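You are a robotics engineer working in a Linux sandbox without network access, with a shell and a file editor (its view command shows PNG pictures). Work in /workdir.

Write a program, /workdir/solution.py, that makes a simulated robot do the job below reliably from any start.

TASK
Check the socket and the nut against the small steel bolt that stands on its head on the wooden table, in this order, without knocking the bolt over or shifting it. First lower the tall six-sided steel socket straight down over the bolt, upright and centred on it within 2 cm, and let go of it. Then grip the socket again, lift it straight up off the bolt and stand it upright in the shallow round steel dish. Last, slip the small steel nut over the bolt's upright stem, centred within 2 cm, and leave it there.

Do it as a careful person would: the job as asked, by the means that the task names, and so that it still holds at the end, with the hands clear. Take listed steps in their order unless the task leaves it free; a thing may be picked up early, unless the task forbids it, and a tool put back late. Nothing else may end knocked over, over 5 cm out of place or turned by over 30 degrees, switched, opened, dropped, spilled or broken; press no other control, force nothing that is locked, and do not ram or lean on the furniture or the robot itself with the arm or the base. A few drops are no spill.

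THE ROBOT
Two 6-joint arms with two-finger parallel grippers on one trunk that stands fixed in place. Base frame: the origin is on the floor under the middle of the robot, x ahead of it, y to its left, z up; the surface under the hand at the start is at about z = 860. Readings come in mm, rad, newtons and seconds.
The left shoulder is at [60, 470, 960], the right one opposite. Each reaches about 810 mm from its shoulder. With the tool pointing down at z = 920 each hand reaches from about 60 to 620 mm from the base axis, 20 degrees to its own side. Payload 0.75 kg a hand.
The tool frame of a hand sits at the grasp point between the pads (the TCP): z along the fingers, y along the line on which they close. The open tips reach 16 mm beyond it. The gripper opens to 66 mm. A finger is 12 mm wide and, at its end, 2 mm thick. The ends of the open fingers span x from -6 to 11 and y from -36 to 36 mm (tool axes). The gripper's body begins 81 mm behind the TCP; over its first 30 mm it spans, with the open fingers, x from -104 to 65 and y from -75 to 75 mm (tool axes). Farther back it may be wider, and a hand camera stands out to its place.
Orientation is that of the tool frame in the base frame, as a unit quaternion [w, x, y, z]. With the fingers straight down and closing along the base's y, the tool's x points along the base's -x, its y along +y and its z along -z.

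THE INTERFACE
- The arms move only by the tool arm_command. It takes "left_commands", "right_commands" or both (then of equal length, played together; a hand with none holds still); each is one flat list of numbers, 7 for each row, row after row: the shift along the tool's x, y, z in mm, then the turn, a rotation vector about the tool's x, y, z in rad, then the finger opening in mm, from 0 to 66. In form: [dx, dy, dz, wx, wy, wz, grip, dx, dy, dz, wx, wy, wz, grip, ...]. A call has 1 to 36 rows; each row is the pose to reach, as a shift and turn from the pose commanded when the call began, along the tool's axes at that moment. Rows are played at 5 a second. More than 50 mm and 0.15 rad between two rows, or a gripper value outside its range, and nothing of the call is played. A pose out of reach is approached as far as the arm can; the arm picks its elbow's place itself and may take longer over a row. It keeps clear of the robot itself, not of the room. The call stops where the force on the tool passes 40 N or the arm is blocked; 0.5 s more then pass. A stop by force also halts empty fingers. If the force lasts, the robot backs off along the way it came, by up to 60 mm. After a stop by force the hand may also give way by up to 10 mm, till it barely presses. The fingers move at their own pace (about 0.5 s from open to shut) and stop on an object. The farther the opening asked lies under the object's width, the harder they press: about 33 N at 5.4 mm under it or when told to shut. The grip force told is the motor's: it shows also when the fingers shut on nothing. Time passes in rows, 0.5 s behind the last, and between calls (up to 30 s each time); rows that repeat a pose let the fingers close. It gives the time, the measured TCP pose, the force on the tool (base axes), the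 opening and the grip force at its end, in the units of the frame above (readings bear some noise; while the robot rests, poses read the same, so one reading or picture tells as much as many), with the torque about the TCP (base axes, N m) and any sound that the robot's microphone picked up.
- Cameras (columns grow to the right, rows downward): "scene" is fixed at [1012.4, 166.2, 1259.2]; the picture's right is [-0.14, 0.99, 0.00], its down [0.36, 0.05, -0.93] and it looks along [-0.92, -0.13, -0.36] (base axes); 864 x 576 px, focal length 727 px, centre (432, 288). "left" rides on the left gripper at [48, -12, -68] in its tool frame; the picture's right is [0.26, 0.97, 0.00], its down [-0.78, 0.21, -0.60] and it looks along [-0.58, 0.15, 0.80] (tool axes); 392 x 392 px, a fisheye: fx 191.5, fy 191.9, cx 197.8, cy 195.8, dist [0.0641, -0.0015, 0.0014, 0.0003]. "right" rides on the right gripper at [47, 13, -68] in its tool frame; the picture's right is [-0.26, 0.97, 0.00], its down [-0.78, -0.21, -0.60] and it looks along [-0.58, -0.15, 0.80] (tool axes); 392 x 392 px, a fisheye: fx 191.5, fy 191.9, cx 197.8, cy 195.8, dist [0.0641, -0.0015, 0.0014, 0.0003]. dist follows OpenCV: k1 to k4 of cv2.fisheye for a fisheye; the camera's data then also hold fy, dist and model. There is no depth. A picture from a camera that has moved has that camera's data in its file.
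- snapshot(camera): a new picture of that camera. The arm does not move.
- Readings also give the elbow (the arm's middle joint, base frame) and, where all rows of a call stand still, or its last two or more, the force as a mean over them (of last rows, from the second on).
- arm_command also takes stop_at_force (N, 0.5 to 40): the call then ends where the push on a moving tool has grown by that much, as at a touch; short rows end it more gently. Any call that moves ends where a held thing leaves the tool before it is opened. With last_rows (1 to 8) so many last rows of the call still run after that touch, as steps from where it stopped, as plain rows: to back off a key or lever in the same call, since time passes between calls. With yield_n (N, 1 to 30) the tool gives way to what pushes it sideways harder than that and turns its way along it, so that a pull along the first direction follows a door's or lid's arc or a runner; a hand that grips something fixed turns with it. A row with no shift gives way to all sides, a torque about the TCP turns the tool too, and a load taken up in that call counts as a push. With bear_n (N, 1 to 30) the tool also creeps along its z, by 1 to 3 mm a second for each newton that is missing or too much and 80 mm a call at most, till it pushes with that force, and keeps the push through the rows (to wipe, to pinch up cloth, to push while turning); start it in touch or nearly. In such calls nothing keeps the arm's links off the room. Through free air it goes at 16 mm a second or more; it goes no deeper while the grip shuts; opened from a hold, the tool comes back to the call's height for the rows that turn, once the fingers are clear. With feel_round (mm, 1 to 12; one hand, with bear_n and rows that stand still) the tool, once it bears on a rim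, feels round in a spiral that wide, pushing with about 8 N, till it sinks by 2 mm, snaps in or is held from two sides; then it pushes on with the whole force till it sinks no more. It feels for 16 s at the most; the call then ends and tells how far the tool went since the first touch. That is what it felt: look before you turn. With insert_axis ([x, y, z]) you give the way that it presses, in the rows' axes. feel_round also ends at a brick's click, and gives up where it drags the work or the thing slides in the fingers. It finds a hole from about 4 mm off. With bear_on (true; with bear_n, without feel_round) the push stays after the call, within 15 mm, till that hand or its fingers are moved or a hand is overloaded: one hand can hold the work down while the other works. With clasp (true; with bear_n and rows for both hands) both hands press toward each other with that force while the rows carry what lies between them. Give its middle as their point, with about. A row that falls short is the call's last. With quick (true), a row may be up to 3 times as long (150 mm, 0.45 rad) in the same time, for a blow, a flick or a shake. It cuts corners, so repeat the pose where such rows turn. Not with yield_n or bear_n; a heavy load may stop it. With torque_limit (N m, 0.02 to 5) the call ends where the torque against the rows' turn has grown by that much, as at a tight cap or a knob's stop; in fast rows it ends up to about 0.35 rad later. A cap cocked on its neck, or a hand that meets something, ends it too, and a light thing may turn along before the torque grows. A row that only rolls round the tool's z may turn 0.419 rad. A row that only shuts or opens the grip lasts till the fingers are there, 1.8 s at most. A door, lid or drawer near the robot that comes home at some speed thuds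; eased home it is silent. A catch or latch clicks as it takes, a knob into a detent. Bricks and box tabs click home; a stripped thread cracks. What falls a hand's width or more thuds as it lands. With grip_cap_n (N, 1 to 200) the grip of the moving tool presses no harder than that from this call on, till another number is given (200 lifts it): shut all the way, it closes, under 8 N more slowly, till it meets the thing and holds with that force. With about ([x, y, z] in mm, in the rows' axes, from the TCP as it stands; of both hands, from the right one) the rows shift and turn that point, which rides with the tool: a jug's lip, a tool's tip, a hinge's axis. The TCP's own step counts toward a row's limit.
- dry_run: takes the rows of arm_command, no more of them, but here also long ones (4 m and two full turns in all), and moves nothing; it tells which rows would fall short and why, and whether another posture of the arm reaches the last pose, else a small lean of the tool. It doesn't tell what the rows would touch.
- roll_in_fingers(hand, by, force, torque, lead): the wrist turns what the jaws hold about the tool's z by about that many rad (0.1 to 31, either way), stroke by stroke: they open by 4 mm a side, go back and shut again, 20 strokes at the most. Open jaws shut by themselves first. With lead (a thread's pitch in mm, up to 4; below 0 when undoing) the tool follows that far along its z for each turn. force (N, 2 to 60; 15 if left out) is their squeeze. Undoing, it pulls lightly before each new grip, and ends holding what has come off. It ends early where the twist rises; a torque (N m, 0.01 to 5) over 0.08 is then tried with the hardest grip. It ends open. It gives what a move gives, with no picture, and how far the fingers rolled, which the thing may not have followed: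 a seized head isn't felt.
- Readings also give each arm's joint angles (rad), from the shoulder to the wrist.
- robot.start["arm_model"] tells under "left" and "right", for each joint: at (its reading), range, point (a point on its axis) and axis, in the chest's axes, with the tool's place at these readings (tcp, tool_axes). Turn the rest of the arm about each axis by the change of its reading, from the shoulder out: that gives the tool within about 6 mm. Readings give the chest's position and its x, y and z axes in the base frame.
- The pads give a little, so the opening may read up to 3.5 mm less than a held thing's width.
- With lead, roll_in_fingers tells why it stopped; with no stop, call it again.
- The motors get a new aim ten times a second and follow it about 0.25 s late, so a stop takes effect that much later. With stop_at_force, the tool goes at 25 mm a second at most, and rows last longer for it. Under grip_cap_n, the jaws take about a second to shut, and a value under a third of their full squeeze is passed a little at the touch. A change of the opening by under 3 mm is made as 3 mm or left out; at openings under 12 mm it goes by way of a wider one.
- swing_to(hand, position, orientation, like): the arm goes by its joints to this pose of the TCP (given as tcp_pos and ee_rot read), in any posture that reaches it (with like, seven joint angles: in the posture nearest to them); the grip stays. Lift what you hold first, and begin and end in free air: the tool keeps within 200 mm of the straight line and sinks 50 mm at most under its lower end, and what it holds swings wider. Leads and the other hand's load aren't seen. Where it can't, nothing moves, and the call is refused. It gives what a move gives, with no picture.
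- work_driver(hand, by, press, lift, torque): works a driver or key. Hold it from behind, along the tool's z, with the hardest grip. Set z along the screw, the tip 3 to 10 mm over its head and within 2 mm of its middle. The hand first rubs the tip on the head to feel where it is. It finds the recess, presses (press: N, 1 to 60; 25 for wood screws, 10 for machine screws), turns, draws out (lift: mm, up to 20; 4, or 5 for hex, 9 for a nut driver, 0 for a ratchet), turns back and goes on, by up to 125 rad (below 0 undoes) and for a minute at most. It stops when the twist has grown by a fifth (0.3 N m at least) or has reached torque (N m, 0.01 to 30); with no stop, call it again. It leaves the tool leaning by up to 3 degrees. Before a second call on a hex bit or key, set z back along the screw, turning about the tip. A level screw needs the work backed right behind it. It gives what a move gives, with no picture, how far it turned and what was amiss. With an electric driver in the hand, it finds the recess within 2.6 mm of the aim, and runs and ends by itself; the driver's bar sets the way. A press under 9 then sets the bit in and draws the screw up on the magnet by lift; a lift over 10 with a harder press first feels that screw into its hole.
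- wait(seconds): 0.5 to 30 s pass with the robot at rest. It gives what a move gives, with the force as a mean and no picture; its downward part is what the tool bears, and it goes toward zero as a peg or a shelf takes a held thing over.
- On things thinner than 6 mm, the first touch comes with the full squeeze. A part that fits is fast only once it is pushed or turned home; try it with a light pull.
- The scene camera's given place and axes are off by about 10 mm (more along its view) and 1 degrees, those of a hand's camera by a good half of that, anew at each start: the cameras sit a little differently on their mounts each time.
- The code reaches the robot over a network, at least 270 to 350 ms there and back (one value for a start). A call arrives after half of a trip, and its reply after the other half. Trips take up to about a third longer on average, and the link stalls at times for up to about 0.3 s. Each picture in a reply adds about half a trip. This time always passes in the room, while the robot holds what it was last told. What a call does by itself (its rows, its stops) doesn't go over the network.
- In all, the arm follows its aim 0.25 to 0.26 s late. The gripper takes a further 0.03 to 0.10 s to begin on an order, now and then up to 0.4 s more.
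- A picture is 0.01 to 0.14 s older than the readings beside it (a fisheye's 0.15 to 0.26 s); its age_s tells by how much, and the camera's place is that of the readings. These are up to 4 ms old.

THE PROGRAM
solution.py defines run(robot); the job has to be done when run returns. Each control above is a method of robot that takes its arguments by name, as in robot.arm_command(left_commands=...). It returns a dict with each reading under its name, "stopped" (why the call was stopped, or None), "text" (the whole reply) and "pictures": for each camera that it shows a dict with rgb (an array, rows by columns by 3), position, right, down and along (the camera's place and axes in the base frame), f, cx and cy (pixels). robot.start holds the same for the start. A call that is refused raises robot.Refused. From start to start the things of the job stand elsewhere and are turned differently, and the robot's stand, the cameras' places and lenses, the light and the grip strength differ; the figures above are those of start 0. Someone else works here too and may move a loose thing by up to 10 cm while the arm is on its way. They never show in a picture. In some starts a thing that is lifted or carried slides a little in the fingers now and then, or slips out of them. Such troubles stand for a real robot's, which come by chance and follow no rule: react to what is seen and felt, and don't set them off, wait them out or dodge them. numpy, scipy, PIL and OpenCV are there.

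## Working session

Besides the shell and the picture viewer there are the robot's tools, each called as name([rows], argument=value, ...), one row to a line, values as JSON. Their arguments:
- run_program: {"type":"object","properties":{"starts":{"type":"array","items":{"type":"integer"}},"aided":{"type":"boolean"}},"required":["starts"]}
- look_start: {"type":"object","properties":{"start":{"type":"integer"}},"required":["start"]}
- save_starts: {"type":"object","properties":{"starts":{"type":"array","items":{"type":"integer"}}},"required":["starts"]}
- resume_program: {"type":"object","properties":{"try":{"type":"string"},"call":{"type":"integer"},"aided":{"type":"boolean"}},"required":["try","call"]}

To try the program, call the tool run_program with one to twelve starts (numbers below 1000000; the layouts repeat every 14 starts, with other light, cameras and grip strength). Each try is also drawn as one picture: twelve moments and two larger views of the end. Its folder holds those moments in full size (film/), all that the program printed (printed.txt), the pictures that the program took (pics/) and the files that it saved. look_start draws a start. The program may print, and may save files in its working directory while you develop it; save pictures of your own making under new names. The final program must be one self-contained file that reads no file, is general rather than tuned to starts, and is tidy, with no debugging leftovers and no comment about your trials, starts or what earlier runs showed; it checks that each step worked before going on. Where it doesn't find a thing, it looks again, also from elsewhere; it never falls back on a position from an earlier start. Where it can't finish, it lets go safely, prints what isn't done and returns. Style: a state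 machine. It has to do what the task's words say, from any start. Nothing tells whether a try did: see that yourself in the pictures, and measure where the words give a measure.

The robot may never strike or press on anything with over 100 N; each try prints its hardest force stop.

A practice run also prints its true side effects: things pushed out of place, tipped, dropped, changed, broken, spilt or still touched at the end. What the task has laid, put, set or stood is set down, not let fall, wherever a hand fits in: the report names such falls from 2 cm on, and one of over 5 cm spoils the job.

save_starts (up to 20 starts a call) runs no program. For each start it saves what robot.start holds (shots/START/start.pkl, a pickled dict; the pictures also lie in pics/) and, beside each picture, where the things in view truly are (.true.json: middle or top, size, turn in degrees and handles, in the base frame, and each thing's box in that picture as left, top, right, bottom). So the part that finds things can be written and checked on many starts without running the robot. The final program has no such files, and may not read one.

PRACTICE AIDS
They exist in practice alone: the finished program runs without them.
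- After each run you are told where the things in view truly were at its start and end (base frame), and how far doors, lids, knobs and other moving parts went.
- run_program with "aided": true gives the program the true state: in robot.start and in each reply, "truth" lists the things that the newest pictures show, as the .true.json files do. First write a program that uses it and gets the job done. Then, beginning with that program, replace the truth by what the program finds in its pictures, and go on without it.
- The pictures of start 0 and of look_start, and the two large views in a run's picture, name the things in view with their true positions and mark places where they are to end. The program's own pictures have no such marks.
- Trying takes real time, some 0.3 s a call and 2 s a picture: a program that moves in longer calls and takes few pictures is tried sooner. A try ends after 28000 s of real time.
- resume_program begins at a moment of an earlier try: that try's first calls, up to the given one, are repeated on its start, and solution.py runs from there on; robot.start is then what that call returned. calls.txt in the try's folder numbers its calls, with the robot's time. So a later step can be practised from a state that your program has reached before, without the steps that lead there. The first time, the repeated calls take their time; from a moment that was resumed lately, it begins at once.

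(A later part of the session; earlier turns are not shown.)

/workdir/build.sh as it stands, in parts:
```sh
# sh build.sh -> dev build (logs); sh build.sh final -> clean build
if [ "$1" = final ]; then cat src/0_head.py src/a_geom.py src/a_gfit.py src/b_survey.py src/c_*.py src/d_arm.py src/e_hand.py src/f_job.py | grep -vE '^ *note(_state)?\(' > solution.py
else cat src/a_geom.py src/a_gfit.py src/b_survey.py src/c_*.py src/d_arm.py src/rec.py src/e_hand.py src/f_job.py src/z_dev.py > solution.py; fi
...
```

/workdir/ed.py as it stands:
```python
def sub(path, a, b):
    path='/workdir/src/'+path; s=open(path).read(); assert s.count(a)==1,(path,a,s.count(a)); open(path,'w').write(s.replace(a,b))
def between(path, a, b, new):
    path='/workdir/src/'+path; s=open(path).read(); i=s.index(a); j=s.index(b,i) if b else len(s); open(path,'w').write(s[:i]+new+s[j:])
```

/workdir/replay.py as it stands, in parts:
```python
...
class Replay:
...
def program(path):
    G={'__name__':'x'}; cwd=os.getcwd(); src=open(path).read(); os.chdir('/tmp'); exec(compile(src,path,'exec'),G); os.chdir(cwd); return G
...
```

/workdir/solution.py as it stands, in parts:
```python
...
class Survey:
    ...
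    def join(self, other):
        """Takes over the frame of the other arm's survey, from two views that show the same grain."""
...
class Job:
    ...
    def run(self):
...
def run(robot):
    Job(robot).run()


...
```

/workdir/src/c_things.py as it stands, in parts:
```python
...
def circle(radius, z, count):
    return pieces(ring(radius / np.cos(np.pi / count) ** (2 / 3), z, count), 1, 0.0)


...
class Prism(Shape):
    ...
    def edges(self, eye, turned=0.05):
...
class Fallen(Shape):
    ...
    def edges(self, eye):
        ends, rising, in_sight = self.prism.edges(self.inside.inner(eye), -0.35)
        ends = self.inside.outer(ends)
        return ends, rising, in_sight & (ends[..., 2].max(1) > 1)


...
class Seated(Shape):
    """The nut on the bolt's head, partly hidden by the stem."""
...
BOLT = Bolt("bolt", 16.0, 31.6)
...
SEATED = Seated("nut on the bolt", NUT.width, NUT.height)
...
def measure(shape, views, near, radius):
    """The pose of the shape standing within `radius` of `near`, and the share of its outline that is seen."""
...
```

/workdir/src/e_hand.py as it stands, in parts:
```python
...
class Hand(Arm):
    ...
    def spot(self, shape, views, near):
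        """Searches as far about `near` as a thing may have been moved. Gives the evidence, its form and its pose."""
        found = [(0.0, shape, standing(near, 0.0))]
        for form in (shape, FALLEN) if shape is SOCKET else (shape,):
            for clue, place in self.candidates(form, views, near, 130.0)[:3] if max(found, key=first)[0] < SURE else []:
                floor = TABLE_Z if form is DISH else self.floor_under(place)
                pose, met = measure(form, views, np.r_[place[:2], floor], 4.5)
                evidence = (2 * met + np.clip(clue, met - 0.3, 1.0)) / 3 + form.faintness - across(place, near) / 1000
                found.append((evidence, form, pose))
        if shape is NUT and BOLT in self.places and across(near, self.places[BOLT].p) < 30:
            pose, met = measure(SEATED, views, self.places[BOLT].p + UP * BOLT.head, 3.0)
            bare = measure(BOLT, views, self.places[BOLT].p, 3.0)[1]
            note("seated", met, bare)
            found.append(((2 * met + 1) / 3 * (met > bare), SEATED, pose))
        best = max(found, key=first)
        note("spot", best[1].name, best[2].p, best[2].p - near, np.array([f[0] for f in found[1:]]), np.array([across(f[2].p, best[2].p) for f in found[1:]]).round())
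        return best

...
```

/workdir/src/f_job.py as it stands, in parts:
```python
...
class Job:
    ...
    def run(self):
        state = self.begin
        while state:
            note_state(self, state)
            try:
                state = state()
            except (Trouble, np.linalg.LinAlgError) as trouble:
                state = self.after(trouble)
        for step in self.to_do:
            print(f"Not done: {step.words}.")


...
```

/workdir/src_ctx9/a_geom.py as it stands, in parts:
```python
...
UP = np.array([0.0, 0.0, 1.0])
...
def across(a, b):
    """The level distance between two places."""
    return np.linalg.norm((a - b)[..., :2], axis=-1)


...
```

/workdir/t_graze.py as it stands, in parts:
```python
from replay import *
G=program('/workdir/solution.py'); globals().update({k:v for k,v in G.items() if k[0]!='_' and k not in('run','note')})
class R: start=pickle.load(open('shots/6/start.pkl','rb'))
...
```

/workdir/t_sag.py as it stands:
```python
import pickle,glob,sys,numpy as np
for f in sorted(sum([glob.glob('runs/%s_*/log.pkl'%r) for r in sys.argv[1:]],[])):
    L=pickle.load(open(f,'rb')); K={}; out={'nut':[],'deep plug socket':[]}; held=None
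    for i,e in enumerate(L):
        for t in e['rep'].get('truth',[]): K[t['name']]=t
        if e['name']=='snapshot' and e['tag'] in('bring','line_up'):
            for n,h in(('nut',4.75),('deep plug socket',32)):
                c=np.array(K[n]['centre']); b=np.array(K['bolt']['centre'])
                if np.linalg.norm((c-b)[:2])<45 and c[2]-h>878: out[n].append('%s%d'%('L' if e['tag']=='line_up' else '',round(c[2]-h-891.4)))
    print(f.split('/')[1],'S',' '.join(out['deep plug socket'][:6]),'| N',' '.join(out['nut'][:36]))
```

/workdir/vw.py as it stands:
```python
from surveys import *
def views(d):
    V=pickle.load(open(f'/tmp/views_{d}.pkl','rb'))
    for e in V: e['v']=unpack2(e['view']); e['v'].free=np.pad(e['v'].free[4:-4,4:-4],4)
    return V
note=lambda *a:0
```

run_program(starts=[117,118,35,37,38,39], aided=true)

```text
start 117: the program crashed; ended at 1367 s after 764 calls; force stops 0; side effects: none; picture: runs/033_start117/film.png
truly, at the start (base frame, mm): deep plug socket middle [339.0, 191.0, 892.0], turned -65.0 degrees; bolt middle [437.0, 11.0, 876.0], turned 162.0 degrees; parts dish middle [541.0, 128.0, 873.0], turned -114.0 degrees; nut middle [402.0, -104.0, 865.0], turned 96.0 degrees; mixing cup middle [350.0, -200.0, 911.0], turned -90.0 degrees; two-cycle oil bottle cap middle [550.0, -200.0, 1004.0], turned -90.0 degrees; shop rag middle [352.0, -272.0, 865.0], its own corners [[393.0, -258.0, 861.0], [387.0, -255.0, 862.0], [377.0, -253.0, 861.0], [383.0, -223.0, 865.0]], 33% lying open; stir stick middle [290.0, -330.0, 863.0], turned -90.0 degrees; two-cycle oil bottle middle [550.0, -200.0, 935.0], turned -90.0 degrees; mixing fuel bottle cap middle [500.0, -410.0, 1004.0], turned -90.0 degrees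; coolant bottle cap middle [610.0, -310.0, 1004.0], turned -90.0 degrees; coolant overflow tank middle [660.0, -80.0, 920.0], turned -90.0 degrees; mixing fuel bottle middle [500.0, -410.0, 935.0], turned -90.0 degrees; coolant bottle middle [610.0, -310.0, 935.0], turned -90.0 degrees
truly, at the end (base frame, mm): deep plug socket middle [542.0, 128.0, 896.0], turned -35.0 degrees; bolt middle [437.0, 11.0, 876.0], turned 165.0 degrees; parts dish middle [541.0, 128.0, 873.0], turned -114.0 degrees; nut middle [437.0, 11.0, 871.0], turned -135.0 degrees; two-cycle oil bottle cap middle [550.0, -200.0, 1004.0], turned -90.0 degrees; two-cycle oil bottle middle [550.0, -200.0, 935.0], turned -90.0 degrees; mixing cup middle [350.0, -200.0, 911.0], turned -90.0 degrees; coolant overflow tank middle [660.0, -80.0, 920.0], turned -90.0 degrees; shop rag middle [352.0, -272.0, 865.0], its own corners [[393.0, -258.0, 861.0], [387.0, -255.0, 862.0], [377.0, -253.0, 861.0], [383.0, -223.0, 865.0]], 33% lying open; coolant bottle cap middle [610.0, -310.0, 1004.0], turned -90.0 degrees; coolant bottle middle [610.0, -310.0, 935.0], turned -90.0 degrees; stir stick middle [290.0, -330.0, 863.0], turned -90.0 degrees; rubber stamp middle [670.0, 300.0, 899.0], turned -180.0 degrees; mixing fuel bottle cap middle [500.0, -410.0, 1004.0], turned -90.0 degrees; mixing fuel bottle middle [500.0, -410.0, 935.0], turned -90.0 degrees
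Done: lower the socket over the bolt (0.7 mm off centre).
Done: stand the socket in the dish (1.0 mm off centre).
Trouble: the nut is not seen where it was expected.
Trouble: the nut does not go over the bolt.
Trouble: the nut does not go over the bolt.
Trouble: the nut does not go over the bolt.
Traceback (most recent call last):
  File "solution.py", line 1770, in run
    try: Job(robot).run()
         ~~~~~~~~~~~~~~^^
  File "solution.py", line 1757, in run
    state = state()
  File "solution.py", line 1710, in verify
    form = hand.inspect(step.thing)
  File "solution.py", line 1320, in inspect
    evidence, form, pose = self.spot(shape, self.sights[shape], near)
                           ~~~~~~~~~^^^^^^^^^^^^^^^^^^^^^^^^^^^^^^^^^
  File "solution.py", line 1297, in spot
    pose, met = measure(SEATED, views, self.places[BOLT].p + UP * BOLT.head, 3.0)
                ~~~~~~~^^^^^^^^^^^^^^^^^^^^^^^^^^^^^^^^^^^^^^^^^^^^^^^^^^^^^^^^^^
  File "solution.py", line 866, in measure
    fits = [fit_outline(outline, [near[0], near[1], yaw + twist], [1.0, 1.0, 0.15], (1.5, 1.5, 1.0, 1.0), shape.slack)
            ~~~~~~~~~~~^^^^^^^^^^^^^^^^^^^^^^^^^^^^^^^^^^^^^^^^^^^^^^^^^^^^^^^^^^^^^^^^^^^^^^^^^^^^^^^^^^^^^^^^^^^^^^^
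  File "solution.py", line 234, in fit_outline
    J = np.column_stack([((middles(x + step) - ends.mean(1)) * normals(ends)).sum(1) * 100
                           ~~~~~~~~~~~~~~~~~~^~~~~~~~~~~~~~
ValueError: operands could not be broadcast together with shapes (42,2) (43,2)

start 118: the program crashed; ended at 433 s after 228 calls; force stops 0; side effects: none; picture: runs/033_start118/film.png
truly, at the start (base frame, mm): deep plug socket middle [450.0, 173.0, 892.0], turned 65.0 degrees; bolt middle [555.0, 6.0, 876.0], turned -165.0 degrees; parts dish middle [644.0, 153.0, 873.0], turned -17.0 degrees; nut middle [432.0, -64.0, 865.0], turned -149.0 degrees; mixing cup middle [350.0, -250.0, 911.0], turned -90.0 degrees; two-cycle oil bottle cap middle [550.0, -250.0, 1004.0], turned -90.0 degrees; shop rag middle [352.0, -322.0, 865.0], its own corners [[393.0, -308.0, 861.0], [387.0, -305.0, 862.0], [377.0, -303.0, 861.0], [383.0, -273.0, 865.0]], 33% lying open; two-cycle oil bottle middle [550.0, -250.0, 935.0], turned -90.0 degrees; stir stick middle [290.0, -380.0, 863.0], turned -90.0 degrees; rubber stamp middle [670.0, 250.0, 899.0], turned 180.0 degrees; service card middle [650.0, 350.0, 861.0], turned 180.0 degrees; coolant overflow tank middle [660.0, -130.0, 920.0], turned -90.0 degrees; coolant bottle cap middle [610.0, -360.0, 1004.0], turned -90.0 degrees
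truly, at the end (base frame, mm): deep plug socket middle [644.0, 152.0, 896.0], turned 118.0 degrees; bolt middle [555.0, 5.0, 876.0], turned -165.0 degrees; parts dish middle [644.0, 153.0, 873.0], turned -17.0 degrees; nut middle [555.0, 6.0, 871.0], turned -165.0 degrees; coolant overflow tank middle [660.0, -130.0, 920.0], turned -90.0 degrees; two-cycle oil bottle middle [550.0, -250.0, 935.0], turned -90.0 degrees; two-cycle oil bottle cap middle [550.0, -250.0, 1004.0], turned -90.0 degrees; mixing cup middle [350.0, -250.0, 911.0], turned -90.0 degrees; stir stick middle [290.0, -380.0, 863.0], turned -90.0 degrees; rubber stamp middle [670.0, 250.0, 899.0], turned 180.0 degrees; shop rag middle [352.0, -322.0, 865.0], its own corners [[393.0, -308.0, 861.0], [387.0, -305.0, 862.0], [377.0, -303.0, 861.0], [383.0, -273.0, 865.0]], 33% lying open; mixing fuel bottle cap middle [500.0, -460.0, 1004.0], turned -90.0 degrees; service card middle [650.0, 350.0, 861.0], turned 180.0 degrees; mixing fuel bottle middle [500.0, -460.0, 935.0], turned -90.0 degrees; coolant bottle middle [610.0, -360.0, 935.0], turned -90.0 degrees; coolant bottle cap middle [610.0, -360.0, 1004.0], turned -90.0 degrees
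Trouble: the socket has slid in the fingers.
Done: lower the socket over the bolt (1.0 mm off centre).
Done: stand the socket in the dish (0.6 mm off centre).
Traceback (most recent call last):
  File "solution.py", line 1770, in run
    try: Job(robot).run()
         ~~~~~~~~~~~~~~^^
  File "solution.py", line 1757, in run
    state = state()
  File "solution.py", line 1710, in verify
    form = hand.inspect(step.thing)
  File "solution.py", line 1320, in inspect
    evidence, form, pose = self.spot(shape, self.sights[shape], near)
                           ~~~~~~~~~^^^^^^^^^^^^^^^^^^^^^^^^^^^^^^^^^
  File "solution.py", line 1297, in spot
    pose, met = measure(SEATED, views, self.places[BOLT].p + UP * BOLT.head, 3.0)
                ~~~~~~~^^^^^^^^^^^^^^^^^^^^^^^^^^^^^^^^^^^^^^^^^^^^^^^^^^^^^^^^^^
  File "solution.py", line 866, in measure
    fits = [fit_outline(outline, [near[0], near[1], yaw + twist], [1.0, 1.0, 0.15], (1.5, 1.5, 1.0, 1.0), shape.slack)
            ~~~~~~~~~~~^^^^^^^^^^^^^^^^^^^^^^^^^^^^^^^^^^^^^^^^^^^^^^^^^^^^^^^^^^^^^^^^^^^^^^^^^^^^^^^^^^^^^^^^^^^^^^^
  File "solution.py", line 234, in fit_outline
    J = np.column_stack([((middles(x + step) - ends.mean(1)) * normals(ends)).sum(1) * 100
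                           ~~~~~~~~~~~~~~~~~~^~~~~~~~~~~~~~
ValueError: operands could not be broadcast together with shapes (48,2) (47,2)

start 35: the program ran to its end; ended at 366 s after 201 calls; force stops 0; side effects: none; picture: runs/033_start35/film.png
truly, at the start (base frame, mm): deep plug socket middle [292.0, 103.0, 892.0], turned -79.0 degrees; bolt middle [425.0, -17.0, 876.0], turned -44.0 degrees; parts dish middle [574.0, 65.0, 873.0], turned 115.0 degrees; nut middle [321.0, -88.0, 865.0], turned -28.0 degrees; mixing cup middle [300.0, -250.0, 911.0], turned -90.0 degrees; two-cycle oil bottle cap middle [500.0, -250.0, 1004.0], turned -90.0 degrees; shop rag middle [302.0, -322.0, 865.0], its own corners [[343.0, -308.0, 861.0], [337.0, -305.0, 862.0], [327.0, -303.0, 861.0], [333.0, -273.0, 865.0]], 33% lying open; two-cycle oil bottle middle [500.0, -250.0, 935.0], turned -90.0 degrees; stir stick middle [240.0, -380.0, 863.0], turned -90.0 degrees; coolant bottle cap middle [560.0, -360.0, 1004.0], turned -90.0 degrees; mixing fuel bottle cap middle [450.0, -460.0, 1004.0], turned -90.0 degrees; coolant overflow tank middle [610.0, -130.0, 920.0], turned -90.0 degrees; coolant bottle middle [560.0, -360.0, 935.0], turned -90.0 degrees; mixing fuel bottle middle [450.0, -460.0, 935.0], turned -90.0 degrees; rubber stamp middle [620.0, 250.0, 899.0], turned 180.0 degrees
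truly, at the end (base frame, mm): deep plug socket middle [573.0, 65.0, 896.0], turned -40.0 degrees; bolt middle [425.0, -18.0, 876.0], turned -45.0 degrees; parts dish middle [574.0, 65.0, 873.0], turned 115.0 degrees; nut middle [425.0, -19.0, 871.0], turned 15.0 degrees; mixing cup middle [300.0, -250.0, 911.0], turned -90.0 degrees; stir stick middle [240.0, -380.0, 863.0], turned -90.0 degrees; shop rag middle [302.0, -322.0, 865.0], its own corners [[343.0, -308.0, 861.0], [337.0, -305.0, 862.0], [327.0, -303.0, 861.0], [333.0, -273.0, 865.0]], 33% lying open; mixing fuel bottle cap middle [450.0, -460.0, 1004.0], turned -90.0 degrees; two-cycle oil bottle cap middle [500.0, -250.0, 1004.0], turned -90.0 degrees; mixing fuel bottle middle [450.0, -460.0, 935.0], turned -90.0 degrees; two-cycle oil bottle middle [500.0, -250.0, 935.0], turned -90.0 degrees; coolant bottle cap middle [560.0, -360.0, 1004.0], turned -90.0 degrees; coolant bottle middle [560.0, -360.0, 935.0], turned -90.0 degrees
Done: lower the socket over the bolt (1.9 mm off centre).
Done: stand the socket in the dish (1.3 mm off centre).
Done: slip the nut over the bolt (1.5 mm off centre).

start 37: the program crashed; ended at 318 s after 171 calls; force stops 0; side effects: none; picture: runs/033_start37/film.png
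truly, at the start (base frame, mm): deep plug socket middle [310.0, 218.0, 892.0], turned 176.0 degrees; bolt middle [384.0, 198.0, 876.0], turned 126.0 degrees; parts dish middle [549.0, 84.0, 873.0], turned 135.0 degrees; nut middle [310.0, 68.0, 865.0], turned 25.0 degrees; mixing fuel bottle cap middle [500.0, -410.0, 1004.0], turned -90.0 degrees; mixing fuel bottle middle [500.0, -410.0, 935.0], turned -90.0 degrees; stir stick middle [290.0, -330.0, 863.0], turned -90.0 degrees; shop rag middle [352.0, -272.0, 865.0], its own corners [[393.0, -258.0, 861.0], [387.0, -255.0, 862.0], [377.0, -253.0, 861.0], [383.0, -223.0, 865.0]], 33% lying open; coolant bottle cap middle [610.0, -310.0, 1004.0], turned -90.0 degrees; coolant bottle middle [610.0, -310.0, 935.0], turned -90.0 degrees; mixing cup middle [350.0, -200.0, 911.0], turned -90.0 degrees; two-cycle oil bottle cap middle [550.0, -200.0, 1004.0], turned -90.0 degrees; two-cycle oil bottle middle [550.0, -200.0, 935.0], turned -90.0 degrees; rubber stamp middle [670.0, 300.0, 899.0], turned -180.0 degrees; service card middle [650.0, 400.0, 861.0], turned -180.0 degrees
truly, at the end (base frame, mm): deep plug socket middle [550.0, 84.0, 896.0], turned -101.0 degrees; bolt middle [385.0, 198.0, 876.0], turned 126.0 degrees; parts dish middle [549.0, 84.0, 873.0], turned 135.0 degrees; nut middle [384.0, 197.0, 871.0], turned 6.0 degrees; stir stick middle [290.0, -330.0, 863.0], turned -90.0 degrees; mixing cup middle [350.0, -200.0, 911.0], turned -90.0 degrees; shop rag middle [352.0, -272.0, 865.0], its own corners [[393.0, -258.0, 861.0], [387.0, -255.0, 862.0], [377.0, -253.0, 861.0], [383.0, -223.0, 865.0]], 33% lying open; mixing fuel bottle cap middle [500.0, -410.0, 1004.0], turned -90.0 degrees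; rubber stamp middle [670.0, 300.0, 899.0], turned -180.0 degrees; mixing fuel bottle middle [500.0, -410.0, 935.0], turned -90.0 degrees; service card middle [650.0, 400.0, 861.0], turned -180.0 degrees; two-cycle oil bottle cap middle [550.0, -200.0, 1004.0], turned -90.0 degrees; coolant overflow tank middle [660.0, -80.0, 920.0], turned -90.0 degrees; coolant bottle cap middle [610.0, -310.0, 1004.0], turned -90.0 degrees; two-cycle oil bottle middle [550.0, -200.0, 935.0], turned -90.0 degrees
Done: lower the socket over the bolt (0.3 mm off centre).
Done: stand the socket in the dish (1.2 mm off centre).
Traceback (most recent call last):
  File "solution.py", line 1770, in run
    try: Job(robot).run()
         ~~~~~~~~~~~~~~^^
  File "solution.py", line 1757, in run
    state = state()
  File "solution.py", line 1710, in verify
    form = hand.inspect(step.thing)
  File "solution.py", line 1320, in inspect
    evidence, form, pose = self.spot(shape, self.sights[shape], near)
                           ~~~~~~~~~^^^^^^^^^^^^^^^^^^^^^^^^^^^^^^^^^
  File "solution.py", line 1297, in spot
    pose, met = measure(SEATED, views, self.places[BOLT].p + UP * BOLT.head, 3.0)
                ~~~~~~~^^^^^^^^^^^^^^^^^^^^^^^^^^^^^^^^^^^^^^^^^^^^^^^^^^^^^^^^^^
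  File "solution.py", line 866, in measure
    fits = [fit_outline(outline, [near[0], near[1], yaw + twist], [1.0, 1.0, 0.15], (1.5, 1.5, 1.0, 1.0), shape.slack)
            ~~~~~~~~~~~^^^^^^^^^^^^^^^^^^^^^^^^^^^^^^^^^^^^^^^^^^^^^^^^^^^^^^^^^^^^^^^^^^^^^^^^^^^^^^^^^^^^^^^^^^^^^^^
  File "solution.py", line 234, in fit_outline
    J = np.column_stack([((middles(x + step) - ends.mean(1)) * normals(ends)).sum(1) * 100
                           ~~~~~~~~~~~~~~~~~~^~~~~~~~~~~~~~
ValueError: operands could not be broadcast together with shapes (42,2) (41,2)

start 38: the program ran to its end; ended at 796 s after 420 calls; force stops 0; side effects: none; picture: runs/033_start38/film.png
truly, at the start (base frame, mm): deep plug socket middle [245.0, 217.0, 892.0], turned -74.0 degrees; bolt middle [315.0, -3.0, 876.0], turned 175.0 degrees; parts dish middle [496.0, 173.0, 873.0], turned -29.0 degrees; nut middle [263.0, -50.0, 865.0], turned 98.0 degrees; mixing cup middle [300.0, -250.0, 911.0], turned -90.0 degrees; two-cycle oil bottle cap middle [500.0, -250.0, 1004.0], turned -90.0 degrees; two-cycle oil bottle middle [500.0, -250.0, 935.0], turned -90.0 degrees; shop rag middle [302.0, -322.0, 865.0], its own corners [[343.0, -308.0, 861.0], [337.0, -305.0, 862.0], [327.0, -303.0, 861.0], [333.0, -273.0, 865.0]], 33% lying open; coolant overflow tank middle [610.0, -130.0, 920.0], turned -90.0 degrees; stir stick middle [240.0, -380.0, 863.0], turned -90.0 degrees; rubber stamp middle [620.0, 250.0, 899.0], turned -180.0 degrees; coolant bottle middle [560.0, -360.0, 935.0], turned -90.0 degrees
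truly, at the end (base frame, mm): deep plug socket middle [496.0, 172.0, 896.0], turned -35.0 degrees; bolt middle [316.0, -4.0, 876.0], turned 175.0 degrees; parts dish middle [496.0, 173.0, 873.0], turned -29.0 degrees; nut middle [315.0, -4.0, 871.0], turned 115.0 degrees; mixing cup middle [300.0, -250.0, 911.0], turned -90.0 degrees; stir stick middle [240.0, -380.0, 863.0], turned -90.0 degrees; shop rag middle [302.0, -322.0, 865.0], its own corners [[343.0, -308.0, 861.0], [337.0, -305.0, 862.0], [327.0, -303.0, 861.0], [333.0, -273.0, 865.0]], 33% lying open; mixing fuel bottle cap middle [450.0, -460.0, 1004.0], turned -90.0 degrees; two-cycle oil bottle cap middle [500.0, -250.0, 1004.0], turned -90.0 degrees; mixing fuel bottle middle [450.0, -460.0, 935.0], turned -90.0 degrees; two-cycle oil bottle middle [500.0, -250.0, 935.0], turned -90.0 degrees; coolant bottle cap middle [560.0, -360.0, 1004.0], turned -90.0 degrees; coolant bottle middle [560.0, -360.0, 935.0], turned -90.0 degrees
Done: lower the socket over the bolt (1.9 mm off centre).
Done: stand the socket in the dish (0.9 mm off centre).
Trouble: the nut is not seen where it was expected.
Trouble: the nut has slid in the fingers.
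Trouble: the nut does not go over the bolt.
Done: slip the nut over the bolt (0.4 mm off centre).

start 39: the program ran to its end; ended at 385 s after 200 calls; force stops 0; side effects: none; picture: runs/033_start39/film.png
truly, at the start (base frame, mm): deep plug socket middle [310.0, 168.0, 892.0], turned 62.0 degrees; bolt middle [376.0, 53.0, 876.0], turned -126.0 degrees; parts dish middle [576.0, 159.0, 873.0], turned -162.0 degrees; nut middle [226.0, -54.0, 865.0], turned 125.0 degrees; mixing cup middle [300.0, -200.0, 911.0], turned -90.0 degrees; two-cycle oil bottle cap middle [500.0, -200.0, 1004.0], turned -90.0 degrees; two-cycle oil bottle middle [500.0, -200.0, 935.0], turned -90.0 degrees; shop rag middle [302.0, -272.0, 865.0], its own corners [[343.0, -258.0, 861.0], [337.0, -255.0, 862.0], [327.0, -253.0, 861.0], [333.0, -223.0, 865.0]], 33% lying open; coolant overflow tank middle [610.0, -80.0, 920.0], turned -90.0 degrees; stir stick middle [240.0, -330.0, 863.0], turned -90.0 degrees; coolant bottle cap middle [560.0, -310.0, 1004.0], turned -90.0 degrees; mixing fuel bottle cap middle [450.0, -410.0, 1004.0], turned -90.0 degrees; coolant bottle middle [560.0, -310.0, 935.0], turned -90.0 degrees; mixing fuel bottle middle [450.0, -410.0, 935.0], turned -90.0 degrees; rubber stamp middle [620.0, 300.0, 899.0], turned -180.0 degrees
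truly, at the end (base frame, mm): deep plug socket middle [575.0, 158.0, 896.0], turned 90.0 degrees; bolt middle [376.0, 52.0, 876.0], turned -127.0 degrees; parts dish middle [576.0, 159.0, 873.0], turned -162.0 degrees; nut middle [376.0, 53.0, 871.0], turned 113.0 degrees; stir stick middle [240.0, -330.0, 863.0], turned -90.0 degrees; mixing cup middle [300.0, -200.0, 911.0], turned -90.0 degrees; mixing fuel bottle cap middle [450.0, -410.0, 1004.0], turned -90.0 degrees; shop rag middle [302.0, -272.0, 865.0], its own corners [[343.0, -258.0, 861.0], [337.0, -255.0, 862.0], [327.0, -253.0, 861.0], [333.0, -223.0, 865.0]], 33% lying open; mixing fuel bottle middle [450.0, -410.0, 935.0], turned -90.0 degrees; two-cycle oil bottle cap middle [500.0, -200.0, 1004.0], turned -90.0 degrees; coolant bottle cap middle [560.0, -310.0, 1004.0], turned -90.0 degrees; two-cycle oil bottle middle [500.0, -200.0, 935.0], turned -90.0 degrees; coolant bottle middle [560.0, -310.0, 935.0], turned -90.0 degrees
Done: lower the socket over the bolt (0.3 mm off centre).
Done: stand the socket in the dish (0.8 mm off centre).
Trouble: the nut is not seen where it was expected.
Done: slip the nut over the bolt (0.7 mm off centre).
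```

```bash
cd /workdir
diff <(sed -n '/^class Seated/,/^class Dish/p' runs/031_start25/solution.py) <(sed -n '/^class Seated/,/^class Dish/p' solution.py) && echo same-as-031
python - <<'E'
from ed import *
between('c_things.py','''        ends = np.concatenate([ends[in_sight], circle(BOLT.tip''','''

class Dish''','''        ends = np.concatenate([ends, circle(BOLT.tip / 2, BOLT.height - BOLT.head, 6)])
        return ends, np.zeros(len(ends), bool), np.r_[in_sight, [True] * 6]
''')
E
sh build.sh; sed -n '/^class Seated/,/^class Dish/p' solution.py
cat > t_rep.py <<'E'
"""replays runs with the current program, to their end"""
from replay import *
from multiprocessing import Pool
def one(d):
    G=program('/workdir/solution.py'); out=[]; G['print']=lambda *a,**k:out.append(' '.join(map(str,a)))
    N=[]; G['note']=lambda *a:N.append(a) if a[0] in('spot','seated') else 0
    r=Replay('/workdir/runs/'+d); os.chdir('/tmp')
    try: G['Job'](G['Recorder'](r)).run()
    except End: out.append('end of log %d/%d'%(r.k,len(r.log)))
    return d,out[-2:],N[-2:]
if __name__=='__main__':
    with Pool(2) as p:
        for o in p.map(one,sys.argv[1:],1): print(o)
E
python t_rep.py 033_start37 033_start118 033_start35 033_start39; python t_sag.py 033
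python - <<'E'
from replay import *
G=program('/workdir/solution.py'); rng=np.random.default_rng(0)
for n in ('SOCKET','NUT','BOLT','DISH','SEATED','FALLEN'):
    print(n,{tuple(len(a) for a in G[n].edges(rng.normal(0,80,3))) for _ in range(300)})
E
```

```text
same-as-031
class Seated(Shape):
    """The nut on the bolt's head, partly hidden by the stem."""

    def edges(self, eye):
        ends, rising, in_sight = NUT.edges(eye)
        in_sight &= ~rising & BOLT.past_stem(ends + UP * BOLT.head, eye + UP * BOLT.head)
        ends = np.concatenate([ends, circle(BOLT.tip / 2, BOLT.height - BOLT.head, 6)])
        return ends, np.zeros(len(ends), bool), np.r_[in_sight, [True] * 6]


class Dish(Shape):
('033_start37', ['Done: slip the nut over the bolt (0.7 mm off centre).', 'end of log 172/172'], [('seated', np.float64(0.7804878048780488), np.float64(0.46)), ('spot', 'nut on the bolt', array([365.18, 210.85, 866.5 ]), array([ 0.35, -0.35, -0.59]), array([0.14, 0.2 , 0.22, 0.85]), array([148., 174., 175.,   0.]))])
('033_start118', ['Done: slip the nut over the bolt (0.6 mm off centre).', 'end of log 229/229'], [('seated', np.float64(0.6521739130434783), np.float64(0.5555555555555556)), ('spot', 'nut on the bolt', array([545.73,   8.78, 866.5 ]), array([ 4.26, -2.24,  0.  ]), array([0.15, 0.03, 0.29, 0.77]), array([154., 128., 105.,   0.]))])
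('033_start35', ['Done: stand the socket in the dish (1.3 mm off centre).', 'Done: slip the nut over the bolt (1.5 mm off centre).'], [('seated', np.float64(0.6904761904761905), np.float64(0.5849056603773585)), ('spot', 'nut on the bolt', array([420.93, -16.38, 866.5 ]), array([-0.62, -0.18, -0.59]), array([0.21, 0.29, 0.13, 0.79]), array([152., 127., 182.,   0.]))])
('033_start39', ['Trouble: the nut is not seen where it was expected.', 'Done: slip the nut over the bolt (0.7 mm off centre).'], [('seated', np.float64(0.7804878048780488), np.float64(0.58)), ('spot', 'nut on the bolt', array([377.93,  52.04, 866.5 ]), array([ 0.27, -0.25, -0.6 ]), array([0.21, 0.28, 0.16, 0.85]), array([ 65., 142., 164.,   0.]))])
033_start117 S 16 L5 10 | N 22 16 16 L5 13 19 18 L6 17 12 16 L7 12 15 17 L6 16 13 18 L7 17 13 19 L6 14 14 14 L7 11 16 15 L6 13 14 16 L6
033_start118 S 9 L10 | N 14 20 15 L7
033_start35 S 17 L6 | N 15 14 16 L4
033_start37 S 15 L11 | N 16 17 16 L7
033_start38 S 17 L8 | N 15 16 16 L5 16 14 17 15 L6 16 15 14 L7 13 17 15 L7
033_start39 S 15 L8 | N 17 16 15 L7
SOCKET {(60, 60, 60)}
NUT {(42, 42, 42)}
BOLT {(40, 40, 40)}
DISH {(36, 36, 36)}
SEATED {(48, 48, 48)}
FALLEN {(60, 60, 60)}
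```

```bash
cd /workdir && cat t_rounds.py | head -30; python t_rounds.py 033 | cut -c1-170 | head -40; grep -h "^seated" runs/03[013]*/notes.txt | tr '\n' ';'; python - <<'E'
from vw import *
for d in ('031_start20','031_start40'):
    V=views(d); out=[]
    for a,b in zip(V,V[1:]):
        if a['tag']==b['tag']=='find' and 'bolt' in b['places'] and all(across(e['tool'][0],b['places']['bolt'][0])<90 for e in (a,b)) and np.hypot(*(np.array(b['truth']['deep plug socket']['centre'])-b['truth']['bolt']['centre'])[:2])>40 and len(out)<12:
            p=b['places']['bolt'][0]; vs=[a['v'],b['v']]; out.append('%.2f/%.2f'%(measure(SEATED,vs,p+UP*6.5,3.0)[1],measure(BOLT,vs,p,3.0)[1]))
    print(d,'bare:',out)
E
```

```text
"""true yaw/tilt and bolt place at the start and end of each nut round"""
import pickle,glob,sys,re,numpy as np
for d in sorted(sum([glob.glob(f'runs/{a}*') for a in sys.argv[1:]],[])):
    L=pickle.load(open(d+'/log.pkl','rb')); lines=open(d+'/notes.txt').read().split('\n'); print(d[5:])
    marks=[(k,l.split()[1],int(l.split()[2])) for k,l in enumerate(lines) if l.startswith('==')]
    for (k,s,i),(k2,s2,j) in zip(marks,marks[1:]):
        seg=lines[k:k2]
        if s!='line_up' or not any(l.startswith('held nut') for l in seg): continue
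        dips=[re.findall(r'-?\d+\.?\d*',l) for l in seg if l.startswith('dip')]
        if not dips: continue
        T=[{t['name']:t for t in l['rep']['truth']} for l in L[i:j] if 'truth' in l['rep'] and l['name']=='arm_command']; T=[t for t in T if 'nut' in t and 'bolt' in t]
        key=[k for k in T[0]['nut'] if k in('yaw','turn','turned')][0]
        dy=[(t['nut'][key]-t['bolt'][key]+30)%60-30 for t in T]
        off=np.mean([np.subtract(t['nut']['centre'],t['bolt']['centre'])[:2] for t in T[1:]],0)
        print('  ',i,'dips',len(dips),'believed yaw %.1f'%np.mean([float(x[3]) for x in dips]),'true %.1f'%np.mean(dy[1:]),'tilt',T[0]['nut']['tilt'],T[-1]['nut']['tilt'],'bolt',T[0]['bolt']['centre'][:2],np.subtract(T[-1]['bolt']['centre'],T[0]['bolt']['centre'])[:2],'maxtilt',max(t['bolt']['tilt'] for t in T),'off',off.round(1),'z',dips[0][2],dips[-1][2],s2)
033_start117
   181 dips 12 believed yaw -0.2 true 1.8 tilt 1 1 bolt [437.0, 11.0] [0. 0.] maxtilt 0 off [0.4 1. ] z 2.01 -0.11 bring
   237 dips 7 believed yaw 2.3 true 5.0 tilt 0 0 bolt [437.0, 11.0] [0. 0.] maxtilt 0 off [0.  0.3] z -0.1 -0.2 bring
   283 dips 9 believed yaw -2.0 true 1.0 tilt 0 1 bolt [437.0, 11.0] [0. 0.] maxtilt 0 off [-0.1  0.8] z 0.61 0.39 recover
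   360 dips 7 believed yaw -0.3 true -0.1 tilt 0 0 bolt [437.0, 11.0] [0. 0.] maxtilt 0 off [0.  0.6] z -0.38 -0.21 bring
   402 dips 7 believed yaw 1.8 true 3.0 tilt 0 0 bolt [437.0, 11.0] [0. 1.] maxtilt 0 off [-0.2  0.4] z -0.22 -0.2 bring
   458 dips 7 believed yaw -1.8 true -1.0 tilt 1 0 bolt [437.0, 12.0] [0. 0.] maxtilt 1 off [ 0.1 -0. ] z -0.32 0.24 recover
   538 dips 6 believed yaw 0.5 true 0.6 tilt 0 1 bolt [437.0, 12.0] [0. 0.] maxtilt 0 off [0.7 0.1] z -0.9 0.33 bring
   579 dips 6 believed yaw 1.8 true 2.0 tilt 0 1 bolt [437.0, 12.0] [0. 0.] maxtilt 0 off [0.6 0.1] z 0.3 0.26 bring
   626 dips 6 believed yaw -1.5 true -1.0 tilt 0 1 bolt [437.0, 12.0] [0. 0.] maxtilt 0 off [0.5 0. ] z 0.04 -0.09 recover
   703 dips 6 believed yaw -0.3 true 0.8 tilt 1 1 bolt [437.0, 12.0] [0. 0.] maxtilt 0 off [0.6 0. ] z -0.35 -0.09 bring
   738 dips 4 believed yaw 2.0 true 2.9 tilt 0 1 bolt [437.0, 12.0] [-1. -1.] maxtilt 1 off [0.1 0.1] z 0.1 -4.79 set_down
033_start118
   193 dips 4 believed yaw 0.1 true 0.0 tilt 1 1 bolt [555.0, 6.0] [0. 0.] maxtilt 1 off [ 0.  -0.6] z -0.19 -7.17 set_down
033_start35
   164 dips 4 believed yaw -0.5 true 0.0 tilt 0 2 bolt [425.0, -17.0] [0. 0.] maxtilt 1 off [ 0.3 -0.7] z 0.62 -6.71 set_down
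033_start37
   149 dips 1 believed yaw 0.6 true 0.0 tilt 0 1 bolt [384.0, 198.0] [0. 0.] maxtilt 0 off [ 0.4 -0.4] z -3.69 -3.69 set_down
033_start38
   178 dips 6 believed yaw 0.2 true -1.0 tilt 0 0 bolt [315.0, -3.0] [0. 0.] maxtilt 0 off [ 0.2 -0.6] z 0.1 -0.14 bring
   265 dips 6 believed yaw 4.3 true 3.2 tilt 0 2 bolt [315.0, -3.0] [0. 0.] maxtilt 1 off [ 0.2 -0.5] z 0.17 0.02 bring
   312 dips 8 believed yaw -1.0 true -3.0 tilt 0 2 bolt [315.0, -3.0] [0. 0.] maxtilt 1 off [ 0.4 -0.5] z -0.34 -0.33 recover
   394 dips 2 believed yaw -0.3 true 0.0 tilt 0 2 bolt [315.0, -3.0] [0. 0.] maxtilt 0 off [ 0.8 -0.6] z -0.13 -4.78 set_down
033_start39
   176 dips 3 believed yaw 0.0 true -1.0 tilt 1 2 bolt [376.0, 53.0] [0. 0.] maxtilt 0 off [ 0.  -0.3] z -2.28 -4.89 set_down
seated 0.93 0.54;seated 0.89 0.55;seated 0.81 0.55;seated 0.9 0.55;seated 0.68 0.57;seated 0.93 0.63;seated 0.86 0.5;seated 0.5 0.48;seated 0.59 0.43;seated 0.86 0.5;seated 0.71 0.42;seated 0.8 0.58;seated 0.81 0.5;seated 0.7 0.5;seated 0.91 0.66;seated 0.47 0.37;seated 0.69 0.58;seated 0.7 0.62;seated 0.78 0.58;031_start20 bare: ['0.54/0.69', '0.51/0.65', '0.49/0.70', '0.56/0.76', '0.47/0.72', '0.51/0.66', '0.21/0.35', '0.31/0.43', '0.30/0.41', '0.40/0.72', '0.56/0.76', '0.47/0.78']
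031_start40 bare: ['0.61/0.87', '0.56/0.81', '0.67/0.81', '0.52/0.83', '0.51/0.85', '0.53/0.79', '0.57/0.71', '0.56/0.83', '0.47/0.83', '0.65/0.93', '0.63/0.83', '0.64/0.81']
```

```bash
cd /workdir && python - <<'E'
from ed import *
sub('e_hand.py','(met > bare), SEATED','(met > bare - 0.05), SEATED')
sub('f_job.py','except (Trouble, np.linalg.LinAlgError) as trouble:','except (Trouble, ValueError) as trouble:          # the latter from a fit that has no solution')
E
sh build.sh final; python t_lint.py; cp solution.py final_v2.py; rm -rf src_ctx9; cp -r src src_ctx9
```

```text
edges unused {'eye'}
attrs set()
1728 lines; long: []
[]
```

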